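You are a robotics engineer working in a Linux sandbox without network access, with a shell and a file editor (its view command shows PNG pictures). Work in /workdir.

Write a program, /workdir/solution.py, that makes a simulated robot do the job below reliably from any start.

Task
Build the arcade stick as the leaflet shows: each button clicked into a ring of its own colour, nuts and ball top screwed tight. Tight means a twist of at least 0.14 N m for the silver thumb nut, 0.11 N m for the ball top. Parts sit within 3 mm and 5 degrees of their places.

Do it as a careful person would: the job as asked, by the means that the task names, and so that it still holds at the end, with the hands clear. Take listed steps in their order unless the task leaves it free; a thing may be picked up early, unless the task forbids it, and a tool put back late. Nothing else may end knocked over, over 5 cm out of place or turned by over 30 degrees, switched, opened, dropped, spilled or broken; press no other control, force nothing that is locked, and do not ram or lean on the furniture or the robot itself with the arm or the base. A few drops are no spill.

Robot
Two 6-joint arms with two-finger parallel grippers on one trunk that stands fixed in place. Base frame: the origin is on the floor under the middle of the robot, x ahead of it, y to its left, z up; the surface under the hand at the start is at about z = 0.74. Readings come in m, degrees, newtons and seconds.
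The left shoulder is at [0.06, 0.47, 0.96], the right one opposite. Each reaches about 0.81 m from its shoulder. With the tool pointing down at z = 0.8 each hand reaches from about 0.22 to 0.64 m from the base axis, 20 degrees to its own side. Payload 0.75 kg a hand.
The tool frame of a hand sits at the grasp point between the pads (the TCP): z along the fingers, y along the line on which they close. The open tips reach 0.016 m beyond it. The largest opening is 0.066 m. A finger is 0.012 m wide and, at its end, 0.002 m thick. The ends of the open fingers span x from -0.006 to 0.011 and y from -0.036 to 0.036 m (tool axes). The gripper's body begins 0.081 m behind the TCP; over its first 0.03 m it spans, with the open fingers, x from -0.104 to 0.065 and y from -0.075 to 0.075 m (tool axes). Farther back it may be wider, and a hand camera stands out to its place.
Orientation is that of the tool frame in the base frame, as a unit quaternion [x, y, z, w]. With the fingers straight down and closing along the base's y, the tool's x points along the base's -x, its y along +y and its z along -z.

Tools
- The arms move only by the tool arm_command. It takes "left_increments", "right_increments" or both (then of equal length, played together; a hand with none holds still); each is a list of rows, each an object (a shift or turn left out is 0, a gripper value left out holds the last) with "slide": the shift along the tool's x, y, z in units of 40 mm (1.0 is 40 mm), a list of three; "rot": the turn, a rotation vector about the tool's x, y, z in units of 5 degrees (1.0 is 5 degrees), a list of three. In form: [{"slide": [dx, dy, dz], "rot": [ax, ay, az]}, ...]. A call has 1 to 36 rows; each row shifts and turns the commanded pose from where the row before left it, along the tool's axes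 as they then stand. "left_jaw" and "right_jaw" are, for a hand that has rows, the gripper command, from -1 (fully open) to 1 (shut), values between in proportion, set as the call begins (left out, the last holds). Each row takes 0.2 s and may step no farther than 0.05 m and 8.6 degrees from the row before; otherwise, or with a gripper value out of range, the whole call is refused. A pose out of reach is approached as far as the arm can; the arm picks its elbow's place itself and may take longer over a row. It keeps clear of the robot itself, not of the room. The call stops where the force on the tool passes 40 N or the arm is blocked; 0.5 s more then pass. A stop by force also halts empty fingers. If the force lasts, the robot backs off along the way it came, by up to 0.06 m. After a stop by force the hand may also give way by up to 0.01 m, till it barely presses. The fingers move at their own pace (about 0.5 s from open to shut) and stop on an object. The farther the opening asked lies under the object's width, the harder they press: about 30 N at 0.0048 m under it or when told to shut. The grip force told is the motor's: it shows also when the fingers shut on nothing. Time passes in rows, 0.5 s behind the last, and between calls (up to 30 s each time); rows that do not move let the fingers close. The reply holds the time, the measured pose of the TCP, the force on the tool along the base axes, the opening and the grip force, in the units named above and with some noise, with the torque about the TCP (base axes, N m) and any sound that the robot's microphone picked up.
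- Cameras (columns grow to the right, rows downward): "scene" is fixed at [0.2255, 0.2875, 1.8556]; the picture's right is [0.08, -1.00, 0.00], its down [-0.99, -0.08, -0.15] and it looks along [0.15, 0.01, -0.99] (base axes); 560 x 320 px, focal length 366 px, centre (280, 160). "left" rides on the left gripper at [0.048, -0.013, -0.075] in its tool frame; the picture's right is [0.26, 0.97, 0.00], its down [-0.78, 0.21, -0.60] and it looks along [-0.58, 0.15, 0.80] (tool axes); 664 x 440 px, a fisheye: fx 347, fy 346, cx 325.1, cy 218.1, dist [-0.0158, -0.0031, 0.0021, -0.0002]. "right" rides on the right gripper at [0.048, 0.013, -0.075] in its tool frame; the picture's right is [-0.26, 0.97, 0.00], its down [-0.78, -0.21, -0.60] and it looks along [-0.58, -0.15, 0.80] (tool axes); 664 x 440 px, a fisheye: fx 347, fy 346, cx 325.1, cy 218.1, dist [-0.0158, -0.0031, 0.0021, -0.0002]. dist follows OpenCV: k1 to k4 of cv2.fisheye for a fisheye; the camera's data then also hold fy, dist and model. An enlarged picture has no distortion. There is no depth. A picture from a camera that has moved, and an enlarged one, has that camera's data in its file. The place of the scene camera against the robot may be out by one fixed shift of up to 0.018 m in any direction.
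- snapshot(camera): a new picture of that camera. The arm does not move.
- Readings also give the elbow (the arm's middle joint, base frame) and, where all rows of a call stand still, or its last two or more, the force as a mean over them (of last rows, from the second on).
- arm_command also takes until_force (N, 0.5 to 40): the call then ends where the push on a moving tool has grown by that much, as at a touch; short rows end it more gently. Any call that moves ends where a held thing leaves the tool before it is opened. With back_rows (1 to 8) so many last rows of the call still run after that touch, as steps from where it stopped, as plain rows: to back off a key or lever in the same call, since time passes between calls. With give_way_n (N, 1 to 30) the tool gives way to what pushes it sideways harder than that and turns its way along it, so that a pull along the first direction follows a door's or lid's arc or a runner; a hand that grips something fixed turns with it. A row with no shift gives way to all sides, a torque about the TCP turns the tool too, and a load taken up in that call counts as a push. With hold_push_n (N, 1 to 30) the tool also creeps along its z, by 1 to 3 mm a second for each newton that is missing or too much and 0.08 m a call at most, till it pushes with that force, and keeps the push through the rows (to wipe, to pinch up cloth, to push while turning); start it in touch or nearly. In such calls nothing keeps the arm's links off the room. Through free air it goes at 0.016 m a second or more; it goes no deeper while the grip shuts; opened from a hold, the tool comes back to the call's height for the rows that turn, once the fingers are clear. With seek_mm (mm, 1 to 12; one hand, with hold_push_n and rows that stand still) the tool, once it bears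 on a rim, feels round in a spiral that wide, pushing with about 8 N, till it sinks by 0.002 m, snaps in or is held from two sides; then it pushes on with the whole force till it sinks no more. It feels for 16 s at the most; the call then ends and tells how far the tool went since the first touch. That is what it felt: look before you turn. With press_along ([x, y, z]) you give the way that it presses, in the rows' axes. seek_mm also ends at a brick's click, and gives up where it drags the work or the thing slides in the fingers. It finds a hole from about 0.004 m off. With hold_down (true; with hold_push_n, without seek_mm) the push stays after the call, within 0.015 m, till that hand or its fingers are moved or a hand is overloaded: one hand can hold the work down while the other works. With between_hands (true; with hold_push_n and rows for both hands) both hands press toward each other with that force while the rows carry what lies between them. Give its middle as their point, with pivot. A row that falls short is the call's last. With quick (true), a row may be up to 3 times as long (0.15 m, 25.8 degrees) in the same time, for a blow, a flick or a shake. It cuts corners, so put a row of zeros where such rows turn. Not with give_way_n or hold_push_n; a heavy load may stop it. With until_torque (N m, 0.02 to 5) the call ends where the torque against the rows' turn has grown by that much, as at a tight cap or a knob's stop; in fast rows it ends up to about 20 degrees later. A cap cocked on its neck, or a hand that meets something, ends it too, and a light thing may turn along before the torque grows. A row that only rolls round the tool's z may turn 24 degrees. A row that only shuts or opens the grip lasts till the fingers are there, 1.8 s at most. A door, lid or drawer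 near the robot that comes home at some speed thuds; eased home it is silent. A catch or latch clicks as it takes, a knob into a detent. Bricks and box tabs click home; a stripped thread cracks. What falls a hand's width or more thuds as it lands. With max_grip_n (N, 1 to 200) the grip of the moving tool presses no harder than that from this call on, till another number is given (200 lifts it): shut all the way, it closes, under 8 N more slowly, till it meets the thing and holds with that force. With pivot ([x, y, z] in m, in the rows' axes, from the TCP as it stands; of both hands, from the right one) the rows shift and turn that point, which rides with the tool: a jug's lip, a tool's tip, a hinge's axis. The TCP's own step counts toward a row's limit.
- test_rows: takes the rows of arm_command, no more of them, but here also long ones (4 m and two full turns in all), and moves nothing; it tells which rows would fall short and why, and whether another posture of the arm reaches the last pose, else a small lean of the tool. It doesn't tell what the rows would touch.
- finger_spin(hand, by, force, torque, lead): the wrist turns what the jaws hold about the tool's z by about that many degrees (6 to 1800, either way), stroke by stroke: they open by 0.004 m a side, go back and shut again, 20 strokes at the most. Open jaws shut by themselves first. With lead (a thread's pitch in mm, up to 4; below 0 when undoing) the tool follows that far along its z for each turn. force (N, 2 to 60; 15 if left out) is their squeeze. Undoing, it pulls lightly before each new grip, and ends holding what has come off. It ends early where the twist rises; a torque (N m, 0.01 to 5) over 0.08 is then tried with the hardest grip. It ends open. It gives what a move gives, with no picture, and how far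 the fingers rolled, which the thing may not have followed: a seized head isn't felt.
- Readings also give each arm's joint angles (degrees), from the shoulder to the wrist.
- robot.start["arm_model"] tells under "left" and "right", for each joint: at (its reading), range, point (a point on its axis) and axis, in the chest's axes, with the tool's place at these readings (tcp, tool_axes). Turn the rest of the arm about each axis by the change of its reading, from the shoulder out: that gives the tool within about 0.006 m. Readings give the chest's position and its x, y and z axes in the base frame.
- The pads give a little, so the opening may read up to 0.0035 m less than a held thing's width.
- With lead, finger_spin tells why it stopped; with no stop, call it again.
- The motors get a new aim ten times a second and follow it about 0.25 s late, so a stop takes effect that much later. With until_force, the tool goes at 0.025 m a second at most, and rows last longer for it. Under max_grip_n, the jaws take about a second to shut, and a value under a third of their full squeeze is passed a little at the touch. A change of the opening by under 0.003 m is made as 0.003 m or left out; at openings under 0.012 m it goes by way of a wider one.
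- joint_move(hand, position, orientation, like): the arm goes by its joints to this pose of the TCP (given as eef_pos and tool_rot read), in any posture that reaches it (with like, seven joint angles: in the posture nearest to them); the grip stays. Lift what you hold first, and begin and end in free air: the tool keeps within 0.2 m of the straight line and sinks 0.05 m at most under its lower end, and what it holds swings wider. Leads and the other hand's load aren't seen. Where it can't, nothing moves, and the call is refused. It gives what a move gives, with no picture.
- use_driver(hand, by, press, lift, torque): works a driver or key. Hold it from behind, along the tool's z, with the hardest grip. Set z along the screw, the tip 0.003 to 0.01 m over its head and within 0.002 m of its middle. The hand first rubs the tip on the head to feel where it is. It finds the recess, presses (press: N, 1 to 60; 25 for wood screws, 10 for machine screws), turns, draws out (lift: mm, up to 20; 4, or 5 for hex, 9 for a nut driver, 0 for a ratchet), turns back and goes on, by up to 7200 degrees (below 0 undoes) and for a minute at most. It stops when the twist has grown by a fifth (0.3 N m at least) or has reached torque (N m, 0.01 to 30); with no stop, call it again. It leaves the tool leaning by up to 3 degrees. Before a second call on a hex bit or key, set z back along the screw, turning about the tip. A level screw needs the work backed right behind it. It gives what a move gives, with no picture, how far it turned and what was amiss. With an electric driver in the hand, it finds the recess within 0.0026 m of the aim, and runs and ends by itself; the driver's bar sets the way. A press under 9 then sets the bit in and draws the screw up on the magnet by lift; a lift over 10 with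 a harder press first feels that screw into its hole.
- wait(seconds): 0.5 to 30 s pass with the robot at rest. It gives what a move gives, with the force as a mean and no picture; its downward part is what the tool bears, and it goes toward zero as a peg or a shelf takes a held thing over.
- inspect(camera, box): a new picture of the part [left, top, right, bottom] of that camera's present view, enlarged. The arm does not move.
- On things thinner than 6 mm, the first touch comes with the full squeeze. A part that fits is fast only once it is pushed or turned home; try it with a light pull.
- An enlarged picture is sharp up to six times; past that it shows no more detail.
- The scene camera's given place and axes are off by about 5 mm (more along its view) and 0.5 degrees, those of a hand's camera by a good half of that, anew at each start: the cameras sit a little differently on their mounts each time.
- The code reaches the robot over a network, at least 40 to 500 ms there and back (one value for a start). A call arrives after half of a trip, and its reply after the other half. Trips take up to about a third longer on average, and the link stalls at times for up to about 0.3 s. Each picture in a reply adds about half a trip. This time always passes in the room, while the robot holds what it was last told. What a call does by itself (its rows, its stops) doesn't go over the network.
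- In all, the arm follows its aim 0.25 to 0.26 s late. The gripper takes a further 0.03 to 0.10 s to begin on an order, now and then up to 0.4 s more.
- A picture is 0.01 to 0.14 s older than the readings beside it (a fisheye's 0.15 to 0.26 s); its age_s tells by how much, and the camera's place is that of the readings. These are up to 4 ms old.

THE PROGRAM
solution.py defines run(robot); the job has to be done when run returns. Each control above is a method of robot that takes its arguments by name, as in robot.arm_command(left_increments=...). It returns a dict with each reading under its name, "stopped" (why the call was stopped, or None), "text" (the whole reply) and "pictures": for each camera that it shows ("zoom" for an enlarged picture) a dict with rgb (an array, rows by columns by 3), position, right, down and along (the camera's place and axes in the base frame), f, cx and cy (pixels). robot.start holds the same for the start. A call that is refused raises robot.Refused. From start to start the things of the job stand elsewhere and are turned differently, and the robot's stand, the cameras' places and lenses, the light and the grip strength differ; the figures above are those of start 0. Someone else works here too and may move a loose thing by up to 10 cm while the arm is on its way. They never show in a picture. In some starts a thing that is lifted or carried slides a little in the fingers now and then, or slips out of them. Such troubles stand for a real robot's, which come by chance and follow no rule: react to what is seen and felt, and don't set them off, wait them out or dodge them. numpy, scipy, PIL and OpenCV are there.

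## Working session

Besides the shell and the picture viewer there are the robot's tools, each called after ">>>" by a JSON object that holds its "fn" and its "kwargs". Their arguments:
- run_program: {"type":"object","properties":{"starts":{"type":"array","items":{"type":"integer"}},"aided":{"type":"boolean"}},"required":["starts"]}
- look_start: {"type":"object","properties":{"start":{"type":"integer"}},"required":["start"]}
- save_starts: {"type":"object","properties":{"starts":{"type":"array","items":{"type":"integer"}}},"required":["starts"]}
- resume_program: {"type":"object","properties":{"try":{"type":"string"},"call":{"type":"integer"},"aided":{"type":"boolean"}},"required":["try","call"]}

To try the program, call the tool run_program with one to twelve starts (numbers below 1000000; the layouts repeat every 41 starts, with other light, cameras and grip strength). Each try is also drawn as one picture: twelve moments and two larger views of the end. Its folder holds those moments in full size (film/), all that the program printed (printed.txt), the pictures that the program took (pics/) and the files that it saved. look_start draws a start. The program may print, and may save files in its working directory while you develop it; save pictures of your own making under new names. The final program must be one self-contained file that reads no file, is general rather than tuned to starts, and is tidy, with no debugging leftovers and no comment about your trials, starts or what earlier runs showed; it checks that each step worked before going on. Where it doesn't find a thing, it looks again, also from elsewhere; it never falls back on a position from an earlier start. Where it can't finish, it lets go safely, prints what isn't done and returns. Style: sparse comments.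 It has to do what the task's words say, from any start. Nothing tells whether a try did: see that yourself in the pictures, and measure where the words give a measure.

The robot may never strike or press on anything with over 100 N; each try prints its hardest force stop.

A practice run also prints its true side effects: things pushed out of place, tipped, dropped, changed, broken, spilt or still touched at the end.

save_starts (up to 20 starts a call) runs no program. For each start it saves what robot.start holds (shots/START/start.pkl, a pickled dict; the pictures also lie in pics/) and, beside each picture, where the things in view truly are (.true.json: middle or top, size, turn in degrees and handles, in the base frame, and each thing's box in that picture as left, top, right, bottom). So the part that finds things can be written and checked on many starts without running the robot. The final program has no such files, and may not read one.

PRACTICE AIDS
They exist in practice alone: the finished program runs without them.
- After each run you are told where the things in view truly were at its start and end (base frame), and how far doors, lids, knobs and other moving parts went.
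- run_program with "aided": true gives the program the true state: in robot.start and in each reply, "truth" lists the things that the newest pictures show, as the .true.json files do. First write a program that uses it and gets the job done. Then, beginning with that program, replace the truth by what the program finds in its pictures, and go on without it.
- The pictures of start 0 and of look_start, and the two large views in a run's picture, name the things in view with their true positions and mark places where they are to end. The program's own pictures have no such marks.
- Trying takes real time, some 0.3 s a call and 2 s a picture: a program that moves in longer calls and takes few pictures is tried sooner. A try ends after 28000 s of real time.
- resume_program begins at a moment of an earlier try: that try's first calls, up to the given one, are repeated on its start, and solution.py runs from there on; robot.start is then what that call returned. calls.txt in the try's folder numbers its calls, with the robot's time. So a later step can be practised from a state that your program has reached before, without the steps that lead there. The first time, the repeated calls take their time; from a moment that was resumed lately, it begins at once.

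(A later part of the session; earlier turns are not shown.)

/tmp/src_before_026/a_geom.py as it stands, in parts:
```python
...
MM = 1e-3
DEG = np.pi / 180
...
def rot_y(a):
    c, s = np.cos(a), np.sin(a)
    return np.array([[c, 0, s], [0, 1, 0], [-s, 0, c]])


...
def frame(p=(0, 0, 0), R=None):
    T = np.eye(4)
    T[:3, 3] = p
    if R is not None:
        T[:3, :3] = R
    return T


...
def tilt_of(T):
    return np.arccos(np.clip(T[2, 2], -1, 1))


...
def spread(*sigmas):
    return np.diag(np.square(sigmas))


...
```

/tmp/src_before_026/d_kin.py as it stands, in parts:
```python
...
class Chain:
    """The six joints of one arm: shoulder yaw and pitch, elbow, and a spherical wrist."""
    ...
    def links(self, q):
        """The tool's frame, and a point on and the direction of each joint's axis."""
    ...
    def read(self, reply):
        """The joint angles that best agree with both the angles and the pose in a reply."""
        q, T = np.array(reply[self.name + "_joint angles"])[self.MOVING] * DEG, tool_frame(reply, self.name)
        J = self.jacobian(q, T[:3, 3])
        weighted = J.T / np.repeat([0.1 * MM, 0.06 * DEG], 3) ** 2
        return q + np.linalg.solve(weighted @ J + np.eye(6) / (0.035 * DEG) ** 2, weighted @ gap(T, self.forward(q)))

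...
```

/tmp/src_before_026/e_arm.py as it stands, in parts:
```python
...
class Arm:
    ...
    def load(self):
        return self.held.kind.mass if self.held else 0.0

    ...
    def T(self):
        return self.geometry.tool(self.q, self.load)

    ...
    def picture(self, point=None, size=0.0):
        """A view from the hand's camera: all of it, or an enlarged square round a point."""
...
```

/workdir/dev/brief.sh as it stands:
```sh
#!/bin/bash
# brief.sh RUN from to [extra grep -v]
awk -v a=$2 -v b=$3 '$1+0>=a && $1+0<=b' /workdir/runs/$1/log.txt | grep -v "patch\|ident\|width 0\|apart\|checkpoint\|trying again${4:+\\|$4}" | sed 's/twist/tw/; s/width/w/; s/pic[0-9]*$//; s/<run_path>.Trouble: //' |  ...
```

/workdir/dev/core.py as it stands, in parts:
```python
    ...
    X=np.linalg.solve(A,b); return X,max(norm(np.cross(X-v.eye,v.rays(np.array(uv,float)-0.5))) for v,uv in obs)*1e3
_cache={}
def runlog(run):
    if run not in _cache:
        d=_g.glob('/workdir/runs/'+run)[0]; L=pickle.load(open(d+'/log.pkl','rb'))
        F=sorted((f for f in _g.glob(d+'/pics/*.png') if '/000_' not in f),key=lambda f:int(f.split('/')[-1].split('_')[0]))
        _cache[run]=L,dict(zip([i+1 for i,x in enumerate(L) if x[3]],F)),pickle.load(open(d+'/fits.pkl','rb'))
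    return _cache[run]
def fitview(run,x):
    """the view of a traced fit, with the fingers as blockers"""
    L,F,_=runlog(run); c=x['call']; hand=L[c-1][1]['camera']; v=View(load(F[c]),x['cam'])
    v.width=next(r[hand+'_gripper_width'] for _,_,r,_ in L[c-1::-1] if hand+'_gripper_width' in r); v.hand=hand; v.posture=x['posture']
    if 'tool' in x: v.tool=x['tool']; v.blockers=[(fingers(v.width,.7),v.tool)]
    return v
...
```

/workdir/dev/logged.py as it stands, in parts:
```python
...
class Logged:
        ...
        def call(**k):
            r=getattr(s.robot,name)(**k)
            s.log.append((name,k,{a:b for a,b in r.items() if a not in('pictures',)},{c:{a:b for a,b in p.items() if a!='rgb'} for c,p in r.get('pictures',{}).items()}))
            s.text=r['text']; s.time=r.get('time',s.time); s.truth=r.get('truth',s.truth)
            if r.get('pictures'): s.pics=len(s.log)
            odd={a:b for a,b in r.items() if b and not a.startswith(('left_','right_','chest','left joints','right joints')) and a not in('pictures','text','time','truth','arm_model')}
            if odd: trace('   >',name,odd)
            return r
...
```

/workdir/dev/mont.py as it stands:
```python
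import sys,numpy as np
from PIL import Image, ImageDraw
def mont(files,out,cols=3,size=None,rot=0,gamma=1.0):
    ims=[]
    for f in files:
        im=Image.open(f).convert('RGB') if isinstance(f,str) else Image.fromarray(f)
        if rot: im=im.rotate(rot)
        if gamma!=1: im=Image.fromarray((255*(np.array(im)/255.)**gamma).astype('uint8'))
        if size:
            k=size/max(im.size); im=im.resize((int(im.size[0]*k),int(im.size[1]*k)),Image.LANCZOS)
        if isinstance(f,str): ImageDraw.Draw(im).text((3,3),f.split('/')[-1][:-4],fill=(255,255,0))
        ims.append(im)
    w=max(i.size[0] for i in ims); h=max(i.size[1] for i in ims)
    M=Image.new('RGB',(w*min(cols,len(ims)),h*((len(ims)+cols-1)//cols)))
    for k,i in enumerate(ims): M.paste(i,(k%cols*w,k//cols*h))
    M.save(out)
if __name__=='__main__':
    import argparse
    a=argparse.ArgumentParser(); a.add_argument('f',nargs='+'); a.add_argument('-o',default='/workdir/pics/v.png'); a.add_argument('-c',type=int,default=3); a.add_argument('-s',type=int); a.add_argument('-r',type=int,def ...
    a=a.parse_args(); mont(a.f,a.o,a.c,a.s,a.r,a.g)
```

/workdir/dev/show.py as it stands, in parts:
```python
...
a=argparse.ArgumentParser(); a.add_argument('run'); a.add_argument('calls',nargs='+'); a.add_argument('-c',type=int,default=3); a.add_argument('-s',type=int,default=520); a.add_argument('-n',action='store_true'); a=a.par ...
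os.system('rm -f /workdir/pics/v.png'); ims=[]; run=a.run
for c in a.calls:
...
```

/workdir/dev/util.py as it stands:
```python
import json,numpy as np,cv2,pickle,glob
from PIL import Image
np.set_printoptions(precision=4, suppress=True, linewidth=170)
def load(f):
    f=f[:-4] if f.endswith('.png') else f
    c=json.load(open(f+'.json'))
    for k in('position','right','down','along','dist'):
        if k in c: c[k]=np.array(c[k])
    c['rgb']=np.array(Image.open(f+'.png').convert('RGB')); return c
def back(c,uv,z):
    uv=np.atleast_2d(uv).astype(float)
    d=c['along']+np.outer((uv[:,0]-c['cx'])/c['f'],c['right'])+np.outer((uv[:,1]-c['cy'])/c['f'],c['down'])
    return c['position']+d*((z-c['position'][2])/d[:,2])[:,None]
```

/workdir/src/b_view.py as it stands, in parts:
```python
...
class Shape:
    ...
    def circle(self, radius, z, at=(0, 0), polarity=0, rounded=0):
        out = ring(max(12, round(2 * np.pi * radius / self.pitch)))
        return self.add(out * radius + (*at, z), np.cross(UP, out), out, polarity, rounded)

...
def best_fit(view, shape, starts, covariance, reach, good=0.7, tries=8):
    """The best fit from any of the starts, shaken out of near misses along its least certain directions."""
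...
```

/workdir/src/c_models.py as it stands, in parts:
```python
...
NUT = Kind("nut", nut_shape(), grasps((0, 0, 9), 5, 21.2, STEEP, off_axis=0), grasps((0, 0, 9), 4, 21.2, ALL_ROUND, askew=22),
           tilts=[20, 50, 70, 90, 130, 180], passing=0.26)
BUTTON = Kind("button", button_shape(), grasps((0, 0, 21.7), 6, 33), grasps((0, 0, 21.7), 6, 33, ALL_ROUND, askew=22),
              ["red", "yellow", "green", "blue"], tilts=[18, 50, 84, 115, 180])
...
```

```bash
cd /workdir; cat > /tmp/crop.py <<'E'
"""crop.py RUN call... : crops round each traced part fit, raw above, with the fit below"""
exec(open('/workdir/dev/state.py').read()); exec(open('/workdir/dev/core.py').read().split('_cache={}')[1].join(['_cache={}','']).replace('load(F','_load(F'))
run=sys.argv[1]; A,B=[],[]; S=200
for c in sys.argv[2:]:
    if '/' in c: run,c=c.split('/')
    X=[x for x in runlog(run)[2] if x['call']==int(c) and x['tag'] not in('track',)]; x=max(X,key=lambda x:x['score'])
    v=fitview(run,x); u=x['uv']; m=(u.max(0)+u.min(0))/2; h=max(np.ptp(u,axis=0).max()*.9,30); k=S/2/h
    M=np.array([[k,0,S/2-k*m[0]],[0,k,S/2-k*m[1]]]); im=cv2.warpAffine((255*(v.rgb/255.)**.7).astype('u1'),M,(S,S),flags=cv2.INTER_CUBIC); j=im.copy()
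    for p in u@M[:,:2].T+M[:,2]: cv2.circle(j,tuple((p*16).astype(int)),12,(255,0,255),-1,cv2.LINE_AA,4)
    cv2.putText(im,'%s %.2f'%(c,x['score']),(2,14),0,.5,(255,255,0),1); A.append(im); B.append(j)
cv2.imwrite('/workdir/pics/v.png',np.vstack([np.hstack(A),np.hstack(B)])[...,::-1])
E
cp /tmp/crop.py dev/crop.py; python3 dev/crop.py 026_start13 933 942 952 966 983 995 1028
```

```text
(no output)
```

View /workdir/pics/v.png

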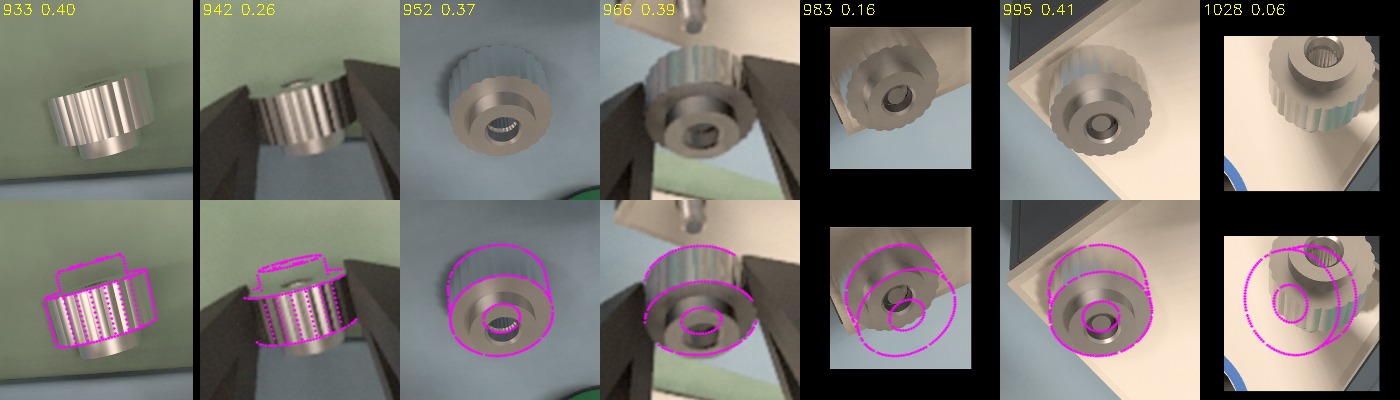

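```bash
cd /workdir
cat > /tmp/a.py <<'E'
exec(open('/workdir/dev/state.py').read()); exec(open('/workdir/dev/core.py').read().split('_cache={}')[1].join(['_cache={}','']).replace('load(F','_load(F'))
def flip(z): return frame([0,0,2*z*MM],rot_y(np.pi))
for run in ['026_start%d'%n for n in ((13,2,12),(14,18,1,8))[int(sys.argv[1])]]:
    out=[];up=[]
    for x in runlog(run)[2]:
        k={'nut':NUT,'button':BUTTON}.get(x['what'])
        if k is None or x['tag']!='measure' and not('ident' in x['tag'] and x['score']>k.passing): continue
        t=tilt_of(x['T'])/DEG
        if k is BUTTON and t<10: continue
        v=fitview(run,x); sl=(5 if t>3 else .5)*DEG; d=spread(.004,.004,.003,sl,sl,5*DEG)
        f=best_fit(v,k.shape,[x['T']],d,.0025,.55); g=best_fit(v,k.shape,[x['T']@flip(9.15 if k is NUT else 14.5)],d,.0025,.55)
        if t>10 or g.score>f.score-.05: out.append('%d%s%s t%.0f %.2f/%.2f'%(x['call'],x['tag'].strip()[0],k.name[0],t,f.score,g.score))
        else: up.append(f.score-g.score)
    print(run[9:],len(up),np.percentile(up,[0,10,50]).round(2),'; '.join(out))
E
(python3 /tmp/a.py 0 & python3 /tmp/a.py 1; wait) 2>&1 | cut -c1-900
```

```text
13 18 [0.06 0.11 0.17] 48ib t111 0.38/0.22; 80in t88 0.39/0.43; 933mn t89 0.42/0.50; 952mn t0 0.37/0.32; 983mn t0 0.16/0.13; 993in t0 0.44/0.44; 998mn t0 0.32/0.35; 1028mn t0 0.07/0.08; 1038in t133 0.51/0.42; 1040mn t134 0.48/0.38; 1058mn t91 0.46/0.30
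2 17 [0.09 0.1  0.18] 76in t52 0.46/0.28; 80ib t84 0.56/0.20; 536mn t52 0.38/0.28; 1019mb t83 0.57/0.32
12 17 [0.07 0.13 0.16] 72in t17 0.53/0.29; 75ib t46 0.43/0.17; 442mn t16 0.52/0.32
14 16 [0.09 0.11 0.16] 71ib t47 0.44/0.18; 84in t91 0.45/0.29; 603mn t0 0.01/0.01; 614mn t91 0.51/0.36; 632mn t91 0.46/0.33; 659mn t0 0.03/0.05; 672in t90 0.47/0.34; 807mn t90 0.52/0.36; 831mn t90 0.48/0.32; 855mn t90 0.49/0.34; 879mn t90 0.51/0.35; 903mn t90 0.49/0.34; 923mn t90 0.50/0.34; 947mn t90 0.52/0.38; 971mn t90 0.52/0.36
18 17 [0.11 0.14 0.16] 75in t91 0.41/0.35; 137in t140 0.19/0.20; 767mn t91 0.44/0.26
1 18 [0.07 0.1  0.15] 66ib t44 0.44/0.18; 70ib t84 0.48/0.20; 82ib t84 0.53/0.24; 944mb t83 0.61/0.34; 1031mb t84 0.51/0.28; 1049mb t87 0.53/0.30
8 18 [0.07 0.1  0.17] 51ib t108 0.41/0.14; 69ib t44 0.37/0.17; 75in t82 0.27/0.19; 76in t139 0.33/0.32; 80ib t84 0.60/0.25; 1126mb t83 0.57/0.24
```

```bash
cd /workdir; dev/brief.sh 026_start14 585 850 "track\|turn \|tap\|sink" | head -64
```

```text
600  measure nut 0.48/208 [-0. -1. 0.7 -0.1 0.2 -0. ]
600  ===== the nut at (-66, -116) mm in the case
600  route nut right [0. 0. 0.] [ 0.474 -0.235 0.748] [ 0.37 -0.042 0.809] 0.02032
603  measure nut 0.01/198 [-8.5 3.6 0.1 -0. 0. 0. ]
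604  TROUBLE the nut is not where it was
611  route nut right [ 0. 90. 0.] [ 0.283 -0.336 0.75 ] [0.275 0.011 0.749] relay 105 17.49
614  measure nut 0.51/258 [-1.4 0.5 1.3 -1.4 0.3 -0. ]
619  grasp [ 0.1 -0. -1. 0. 0.2 0.2] opening 0.0332 lift 0.6
622  grip nut 0.50/216 [-0.6 0.2 -0.5 -0.1 -0.1 -0. ]
624  grip nut 0.40/221 [ 0.1 -0.1 0.1 0.1 0.5 -0.1]
630  route nut right [ 0. 60. 0.] [0.275 0.011 0.749] [ 0.274 -0.068 0.739] relay 105 10.53
632  measure nut 0.46/203 [-0.2 -0. 0.7 0.7 -0. -0. ]
641  grasp [ 2.7 1.9 3.4 0.5 -0.4 -0.2] opening 0.0332 lift 9.5
644  grip nut 0.64/175 [ 0. 0.3 0.3 2. 0. -0.2]
645  > arm_command {'right hand out of reach, approached as far as the arm can': "row 15 (row 15: the arm would mee
646  grip nut 0.59/175 [ 0.1 0. 0.2 -0.5 -0.4 -0.1]
647  > arm_command {'right hand out of reach, approached as far as the arm can': "row 2 (row 2: the arm would meet 
648  > arm_command {'right hand out of reach, approached as far as the arm can': "row 1 (row 1: the arm would meet 
649  > arm_command {'right hand out of reach, approached as far as the arm can': "row 1 (row 1: the arm would meet 
650  > arm_command {'right hand out of reach, approached as far as the arm can': "row 2 (row 2: the arm would meet 
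651  > arm_command {'right hand out of reach, approached as far as the arm can': "row 2 (row 2: the arm would meet 
652  > arm_command {'right hand out of reach, approached as far as the arm can': "row 1 (row 1: the arm would meet 
653  > arm_command {'right hand out of reach, approached as far as the arm can': "row 2 (row 2: the arm would meet 
657  route nut right [0. 0. 0.] [ 0.272 -0.063 0.739] [ 0.371 -0.043 0.809] 0.03811
659  measure nut 0.04/203 [-10.6 4.4 -0.8 0. 0. 0. ]
660  TROUBLE the nut is not where it was
672  survey right [-0.14 -0.16 0. ] left 292 []
672  route nut right [0. 0. 0.] [ 0.38 -0.248 0.748] [ 0.371 -0.043 0.809] 0.01274
674  measure nut 0.45/208 [ 0.3 -0.7 -0.2 -0.1 0.1 0. ]
680  grasp [ 0.7 0.6 -0.7 -0. 0.1 0.3] opening 0.0332 lift 0.1
683  grip nut 0.57/180 [ 0.2 0.2 -1.3 -0.2 0.7 -0. ]
685  grip nut 0.56/181 [ 0.2 0.1 -0.4 0. -0. -0. ]
686  grip nut 0.56/177 [ 0. 0. -0. -0. -0.1 -0. ]
688  grip nut 0.56/182 [-0.1 -0. 0.1 -0.1 0.2 -0. ]
704  measure nut 0.46/201 [ 1.1 -0.9 -0.4 0.1 -0. 0. ]
805  measure nut 0.37/204 [ 0.9 -1.1 0.3 -0.2 -0. -0. ]
805  ===== the nut at (66, -116) mm in the case
805  route nut right [ 0. -60. 0.] [ 0.253 -0.058 0.751] [ 0.401 -0.13 0.747] relay 105 15.22
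807  measure nut 0.52/252 [-0.2 0.8 -0.2 0.3 0.4 0.1]
811  > arm_command {'right hand out of reach, approached as far as the arm can': "row 1 (row 1: the arm would meet 
812  > arm_command {'right hand out of reach, approached as far as the arm can': "row 1 (row 1: the arm would meet 
813  > arm_command {'right hand out of reach, approached as far as the arm can': "row 1 (row 1: the arm would meet 
814  > arm_command {'right hand out of reach, approached as far as the arm can': "row 1 (row 1: the arm would meet 
815  > arm_command {'right hand out of reach, approached as far as the arm can': "row 1 (row 1: the arm would meet 
816  > arm_command {'right hand out of reach, approached as far as the arm can': "row 1 (row 1: the arm would meet 
817  > arm_command {'right hand out of reach, approached as far as the arm can': "row 1 (row 1: the arm would meet 
818  > arm_command {'right hand out of reach, approached as far as the arm can': "row 1 (row 1: the arm would meet 
819  > arm_command {'right hand out of reach, approached as far as the arm can': "row 1 (row 1: the arm would meet 
820  > arm_command {'right hand out of reach, approached as far as the arm can': "row 1 (row 1: the arm would meet 
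821  > arm_command {'right hand out of reach, approached as far as the arm can': "row 1 (row 1: the arm would meet 
821  grasp [-1.2 9.1 16.5 1.3 -0.2 -0.1] opening 0.0332 lift 3.9
821  TROUBLE something is in the fingers' way at the nut
828  route nut right [ 0. -60. 0.] [ 0.253 -0.057 0.75 ] [ 0.346 -0.081 0.747] relay 105 15.45
831  measure nut 0.48/253 [-0. 0.1 0.1 -0. 0.1 -0. ]
835  > arm_command {'right hand out of reach, approached as far as the arm can': "row 1 (row 1: the arm would meet 
836  > arm_command {'right hand out of reach, approached as far as the arm can': "row 1 (row 1: the arm would meet 
837  > arm_command {'right hand out of reach, approached as far as the arm can': "row 1 (row 1: the arm would meet 
838  > arm_command {'right hand out of reach, approached as far as the arm can': "row 1 (row 1: the arm would meet 
839  > arm_command {'right hand out of reach, approached as far as the arm can': "row 1 (row 1: the arm would meet 
840  > arm_command {'right hand out of reach, approached as far as the arm can': "row 1 (row 1: the arm would meet 
841  > arm_command {'right hand out of reach, approached as far as the arm can': "row 1 (row 1: the arm would meet 
842  > arm_command {'right hand out of reach, approached as far as the arm can': "row 1 (row 1: the arm would meet 
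843  > arm_command {'right hand out of reach, approached as far as the arm can': "row 1 (row 1: the arm would meet 
844  > arm_command {'right hand out of reach, approached as far as the arm can': "row 1 (row 1: the arm would meet 
```

```bash
cd /workdir; cat > /tmp/a.py <<'E'
exec(open('/workdir/dev/state.py').read())
import collections
for d in sorted(_g.glob('/workdir/runs/02[356]_*')):
    run=d.split('/')[-1]; L=pickle.load(open(d+'/log.pkl','rb')); S=pickle.load(open(d+'/start.pkl','rb')); last=None; n=0
    for i,(nm,k,r,p) in enumerate(L):
        for key in r:
            if 'out of reach' in key:
                h=key.split()[0]; ch=Chain(S,h); q=ch.read(r); T,P,_=ch.links(q); n+=1
                if last is None or i-last>12: print(run[1:3],run[9:],i+1,h[0],r[key][-62:],'tcp',T[:3,3].round(3),'z',T[:3,2].round(2),'x',T[:3,0].round(2),'wr',P[3].round(3))
                last=i
E
python3 /tmp/a.py | cut -c1-220; python3 - <<'E'
import pickle
L=pickle.load(open('/workdir/runs/026_start14/log.pkl','rb')); print(L[810][2]['text'][:700])
E
```

```text
26 14 645 r would meet the robot's body; short by 0.003 m and 0.0 degrees) tcp [ 0.264 -0.048  0.772] z [ 0.13 -0.58 -0.81] x [ 0.22 -0.78  0.59] wr [0.237 0.067 0.933]
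26 14 811 r  would meet the robot's body; short by 0.02 m and 2.0 degrees) tcp [ 0.244 -0.021  0.772] z [ 0.03 -0.43 -0.9 ] x [ 0.07 -0.9   0.43] wr [0.239 0.065 0.952]
26 14 835 r would meet the robot's body; short by 0.014 m and 2.0 degrees) tcp [ 0.244 -0.02   0.772] z [ 0.03 -0.43 -0.9 ] x [ 0.07 -0.9   0.43] wr [0.239 0.065 0.953]
26 14 859 r would meet the robot's body; short by 0.015 m and 2.0 degrees) tcp [ 0.245 -0.02   0.772] z [ 0.03 -0.43 -0.9 ] x [ 0.07 -0.9   0.43] wr [0.239 0.066 0.952]
26 14 883 r would meet the robot's body; short by 0.015 m and 2.0 degrees) tcp [ 0.245 -0.02   0.772] z [ 0.03 -0.43 -0.9 ] x [ 0.07 -0.9   0.43] wr [0.238 0.066 0.953]
26 14 908 r would meet the robot's body; short by 0.021 m and 2.0 degrees) tcp [ 0.246 -0.028  0.763] z [ 0.01 -0.46 -0.89] x [ 0.07 -0.89  0.46] wr [0.243 0.064 0.941]
26 14 927 r would meet the robot's body; short by 0.019 m and 2.0 degrees) tcp [ 0.245 -0.02   0.772] z [ 0.03 -0.43 -0.9 ] x [ 0.07 -0.9   0.43] wr [0.239 0.066 0.952]
26 14 951 r  would meet the robot's body; short by 0.02 m and 2.0 degrees) tcp [ 0.244 -0.022  0.772] z [ 0.03 -0.43 -0.9 ] x [ 0.07 -0.9   0.43] wr [0.239 0.063 0.952]
26 14 976 r  would meet the robot's body; short by 0.02 m and 2.0 degrees) tcp [ 0.246 -0.027  0.762] z [ 0.01 -0.45 -0.89] x [ 0.08 -0.89  0.45] wr [0.243 0.063 0.94 ]
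time: 1193.5
left_eef_pos: [0.2704, 0.4524, 1.0]
left_tool_rot: [0.015, 1.0, 0.014, -0.015]
left_wrist_force: [0.9, -0.1, 0.3]
left_ft_torque: [-0.02, 0.02, 0.02]
left_gripper_width: 0.066
left_gripper_force: 0.1
left_joint angles: [6.2, -25.8, 0.0, 126.6, -1.5, 81.1, 4.7]
left_elbow: [-0.016, 0.4781, 1.2562]
right_eef_pos: [0.2442, -0.021, 0.7719]
right_tool_rot: [0.715, -0.663, 0.161, 0.154]
right_wrist_force: [1.4, 9.1, 5.9]
right_ft_torque: [-0.03, 0.53, -0.33]
right_gripper_width: 0.033
right_gripper_force: 0.0
right_joint angles: [71.5, 58.6, 0.0, 53.7, -9.3, 91.8, -21.1]
right_elbow: [0.151, -0.1979, 1.0661]
right hand out of reach, approached as far as the arm can: row 1 (row 1: the 
```

```bash
cd /workdir; dev/brief.sh 026_start18 1205 1256 "sight" | head -40; grep "1234 " runs/026_start18/log.txt | cut -c1-400 | head -2; echo; dev/brief.sh 026_start12 1148 1195 "track" | head -40
```

```text
1205  grip button 0.56/245 [ 0. -0. 0. -0. -0. 0.]
1205  track left 0.72/299 [ 0.1 -0.1 0.6 0. -0. 0. ]
1207  grip button 0.54/245 [ 0.1 0. 0.1 0.2 -0.2 -0. ]
1207  track left 0.75/287 [-0.2 -0. -0.2 0. 0. -0. ]
1208  tap [-0. -0.] [-0.1186 0.6254]
    4 sinks -> [ 0.1 -0.  -0.5  0.1 -0.1  0.1] 4.6
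1216  track left 0.81/484 [ 0.1 -0.3 0.5 0. 0.1 -0.1]
1217  measure button 0.68/169 [-0.1 0.8 0.2 -0.2 0.3 0. ]
1220  > arm_command {'heard': 'snap'}
1220  press 16 22.8 [-0.4 0.1 0.5 -0.2 -0.1 0.1]
1222  ===== the washer at (0, 78) mm in the case
1222  route washer left [ 0. -30. 0.] [0.621 0.078 0.758] [0.491 0.355 0.808] 5.646
1224  measure washer 0.75/283 [ 0.5 0.6 1. 0.1 -0.1 0. ]
1230  grasp [ 0.7 0.2 0.3 0.3 0. -0. ] opening 0.052 lift -0.4
1233  grip washer 0.70/233 [ 1.5 -0.5 -0.7 -1. 0.4 0. ]
1234  > arm_command {'stopped': 'stopped in row 5 (left hand): the arm was blocked; the commanded pose is now the m
1234  TROUBLE the left arm was stopped on its way: stopped in row 5 (left hand): the arm was blocked; the commanded
1235  > arm_command {'stops so far': 1}
1236  > arm_command {'stops so far': 1}
1237  > arm_command {'stops so far': 1}
1238  grip washer 0.69/234 [ 0.5 -0.4 -0.3 0.2 0.7 0. ]
1239  > arm_command {'stops so far': 1}
1240  > arm_command {'stops so far': 1}
1241  > arm_command {'stops so far': 1}
1242  > arm_command {'stops so far': 1}
1243  > arm_command {'stops so far': 1}
1244  > arm_command {'stops so far': 1}
1245  > arm_command {'stops so far': 1}
1246  track left 0.58/640 [-7.8 4.1 0.3 0. -0.1 -1. ]
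1247  > arm_command {'stops so far': 1}
1249  measure sleeve 0.17/335 [ 3.7 5.9 -0.3 0. -0.3 -0. ]
1249  gone sleeve [ 0.5012 -0.1029 0.7615]
1253  > arm_command {'stops so far': 1}
1254  TROUBLE the washer cannot be brought to its place
1255  > arm_command {'stops so far': 1}
1256  > arm_command {'stops so far': 1}
1234 1719s    > arm_command {'stopped': 'stopped in row 5 (left hand): the arm was blocked; the commanded pose is now the measured one', 'stops so far': 1, 'stopped in row 5 (left hand)': 'the arm was blocked; the commanded pose is now the measured one'}
1234 1719s TROUBLE <run_path>.Trouble: the left arm was stopped on its way: stopped in row 5 (left hand): the arm was blocked; the commanded pose is now the measured one

1154  > arm_command {'heard': 'snap'}
1155  press 16 25.9 [-0.3 1. 0.8 0.2 0.3 0.4]
1156  press 21 24.9 [-0.4 1. 0.8 0.2 0.4 0.4]
1157  press 26 34.4 [-0.2 0.9 0.6 0.1 0.3 0.4]
1158  press 31 29.2 [-0.5 1.2 0.6 0.1 0.2 0.3]
1159  > arm_command {'stopped': 'stopped in row 4 (left hand): the force on the tool passed its limit at 42 N (the 
1159  press 36 -0.9 [-0.1 1.1 3. -0.2 -0.1 0.4]
1160  > arm_command {'stops so far': '1, the hardest at 42 N'}
1161  > arm_command {'stops so far': '1, the hardest at 42 N'}
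1161  TROUBLE a button did not click in
1162  > arm_command {'stops so far': '1, the hardest at 42 N'}
1163  > arm_command {'stops so far': '1, the hardest at 42 N'}
1164  > arm_command {'stops so far': '1, the hardest at 42 N'}
1165  > arm_command {'stops so far': '1, the hardest at 42 N'}
1166  > arm_command {'stops so far': '1, the hardest at 42 N'}
1168  > arm_command {'stops so far': '1, the hardest at 42 N'}
1169  > arm_command {'stops so far': '1, the hardest at 42 N'}
1170  > arm_command {'stops so far': '1, the hardest at 42 N'}
1171  > arm_command {'stops so far': '1, the hardest at 42 N'}
1171  press 16 18.2 [-0.3 0.5 1. 0.2 -0. 0.1]
1172  > arm_command {'stops so far': '1, the hardest at 42 N'}
1172  press 21 21.9 [-0.4 0.5 1. 0.1 -0.1 0.1]
1173  > arm_command {'stops so far': '1, the hardest at 42 N'}
1173  press 26 24.8 [-0.3 0.4 1. 0.2 0.1 0.1]
1174  > arm_command {'stops so far': '1, the hardest at 42 N'}
1174  press 31 34.5 [-0. 0.3 0.8 -0. -0.1 0.1]
1175  > arm_command {'stops so far': '1, the hardest at 42 N'}
1176  > arm_command {'stops so far': '1, the hardest at 42 N'}
1176  TROUBLE a button did not click in
1177  > arm_command {'stops so far': '1, the hardest at 42 N'}
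1178  > arm_command {'stops so far': '1, the hardest at 42 N'}
1179  > arm_command {'stops so far': '1, the hardest at 42 N'}
1180  > arm_command {'stops so far': '1, the hardest at 42 N'}
1181  > arm_command {'stops so far': '1, the hardest at 42 N'}
1183  > arm_command {'stops so far': '1, the hardest at 42 N'}
1184  > arm_command {'stops so far': '1, the hardest at 42 N'}
1185  > arm_command {'stops so far': '1, the hardest at 42 N'}
1186  > arm_command {'stops so far': '1, the hardest at 42 N'}
1186  press 16 18 [ 0.9 -0. 1.2 -0. -0.1 0.1]
1187  > arm_command {'stops so far': '1, the hardest at 42 N'}
```

```bash
cd /workdir; ls; wc -l src/*.py; cat dev/build.sh
```

```text
__pycache__
dev
pics
runs
shots
solution.py
src
start0
   130 src/a_geom.py
   363 src/b_view.py
   195 src/c_models.py
   190 src/d_kin.py
   230 src/e_arm.py
   263 src/f_bench.py
   237 src/g_find.py
   342 src/h_handle.py
   278 src/i_build.py
    12 src/z_main.py
  2240 total
#!/bin/bash
# build.sh [test file]: concatenates src (and a dev test) into solution.py
cd /workdir; cat src/[a-y]_*.py > solution.py
if [ -n "$1" ]; then cat dev/logged.py "$1" >> solution.py; else cat src/z_*.py >> solution.py; fi
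python3 -m py_compile solution.py && wc -l solution.py
```

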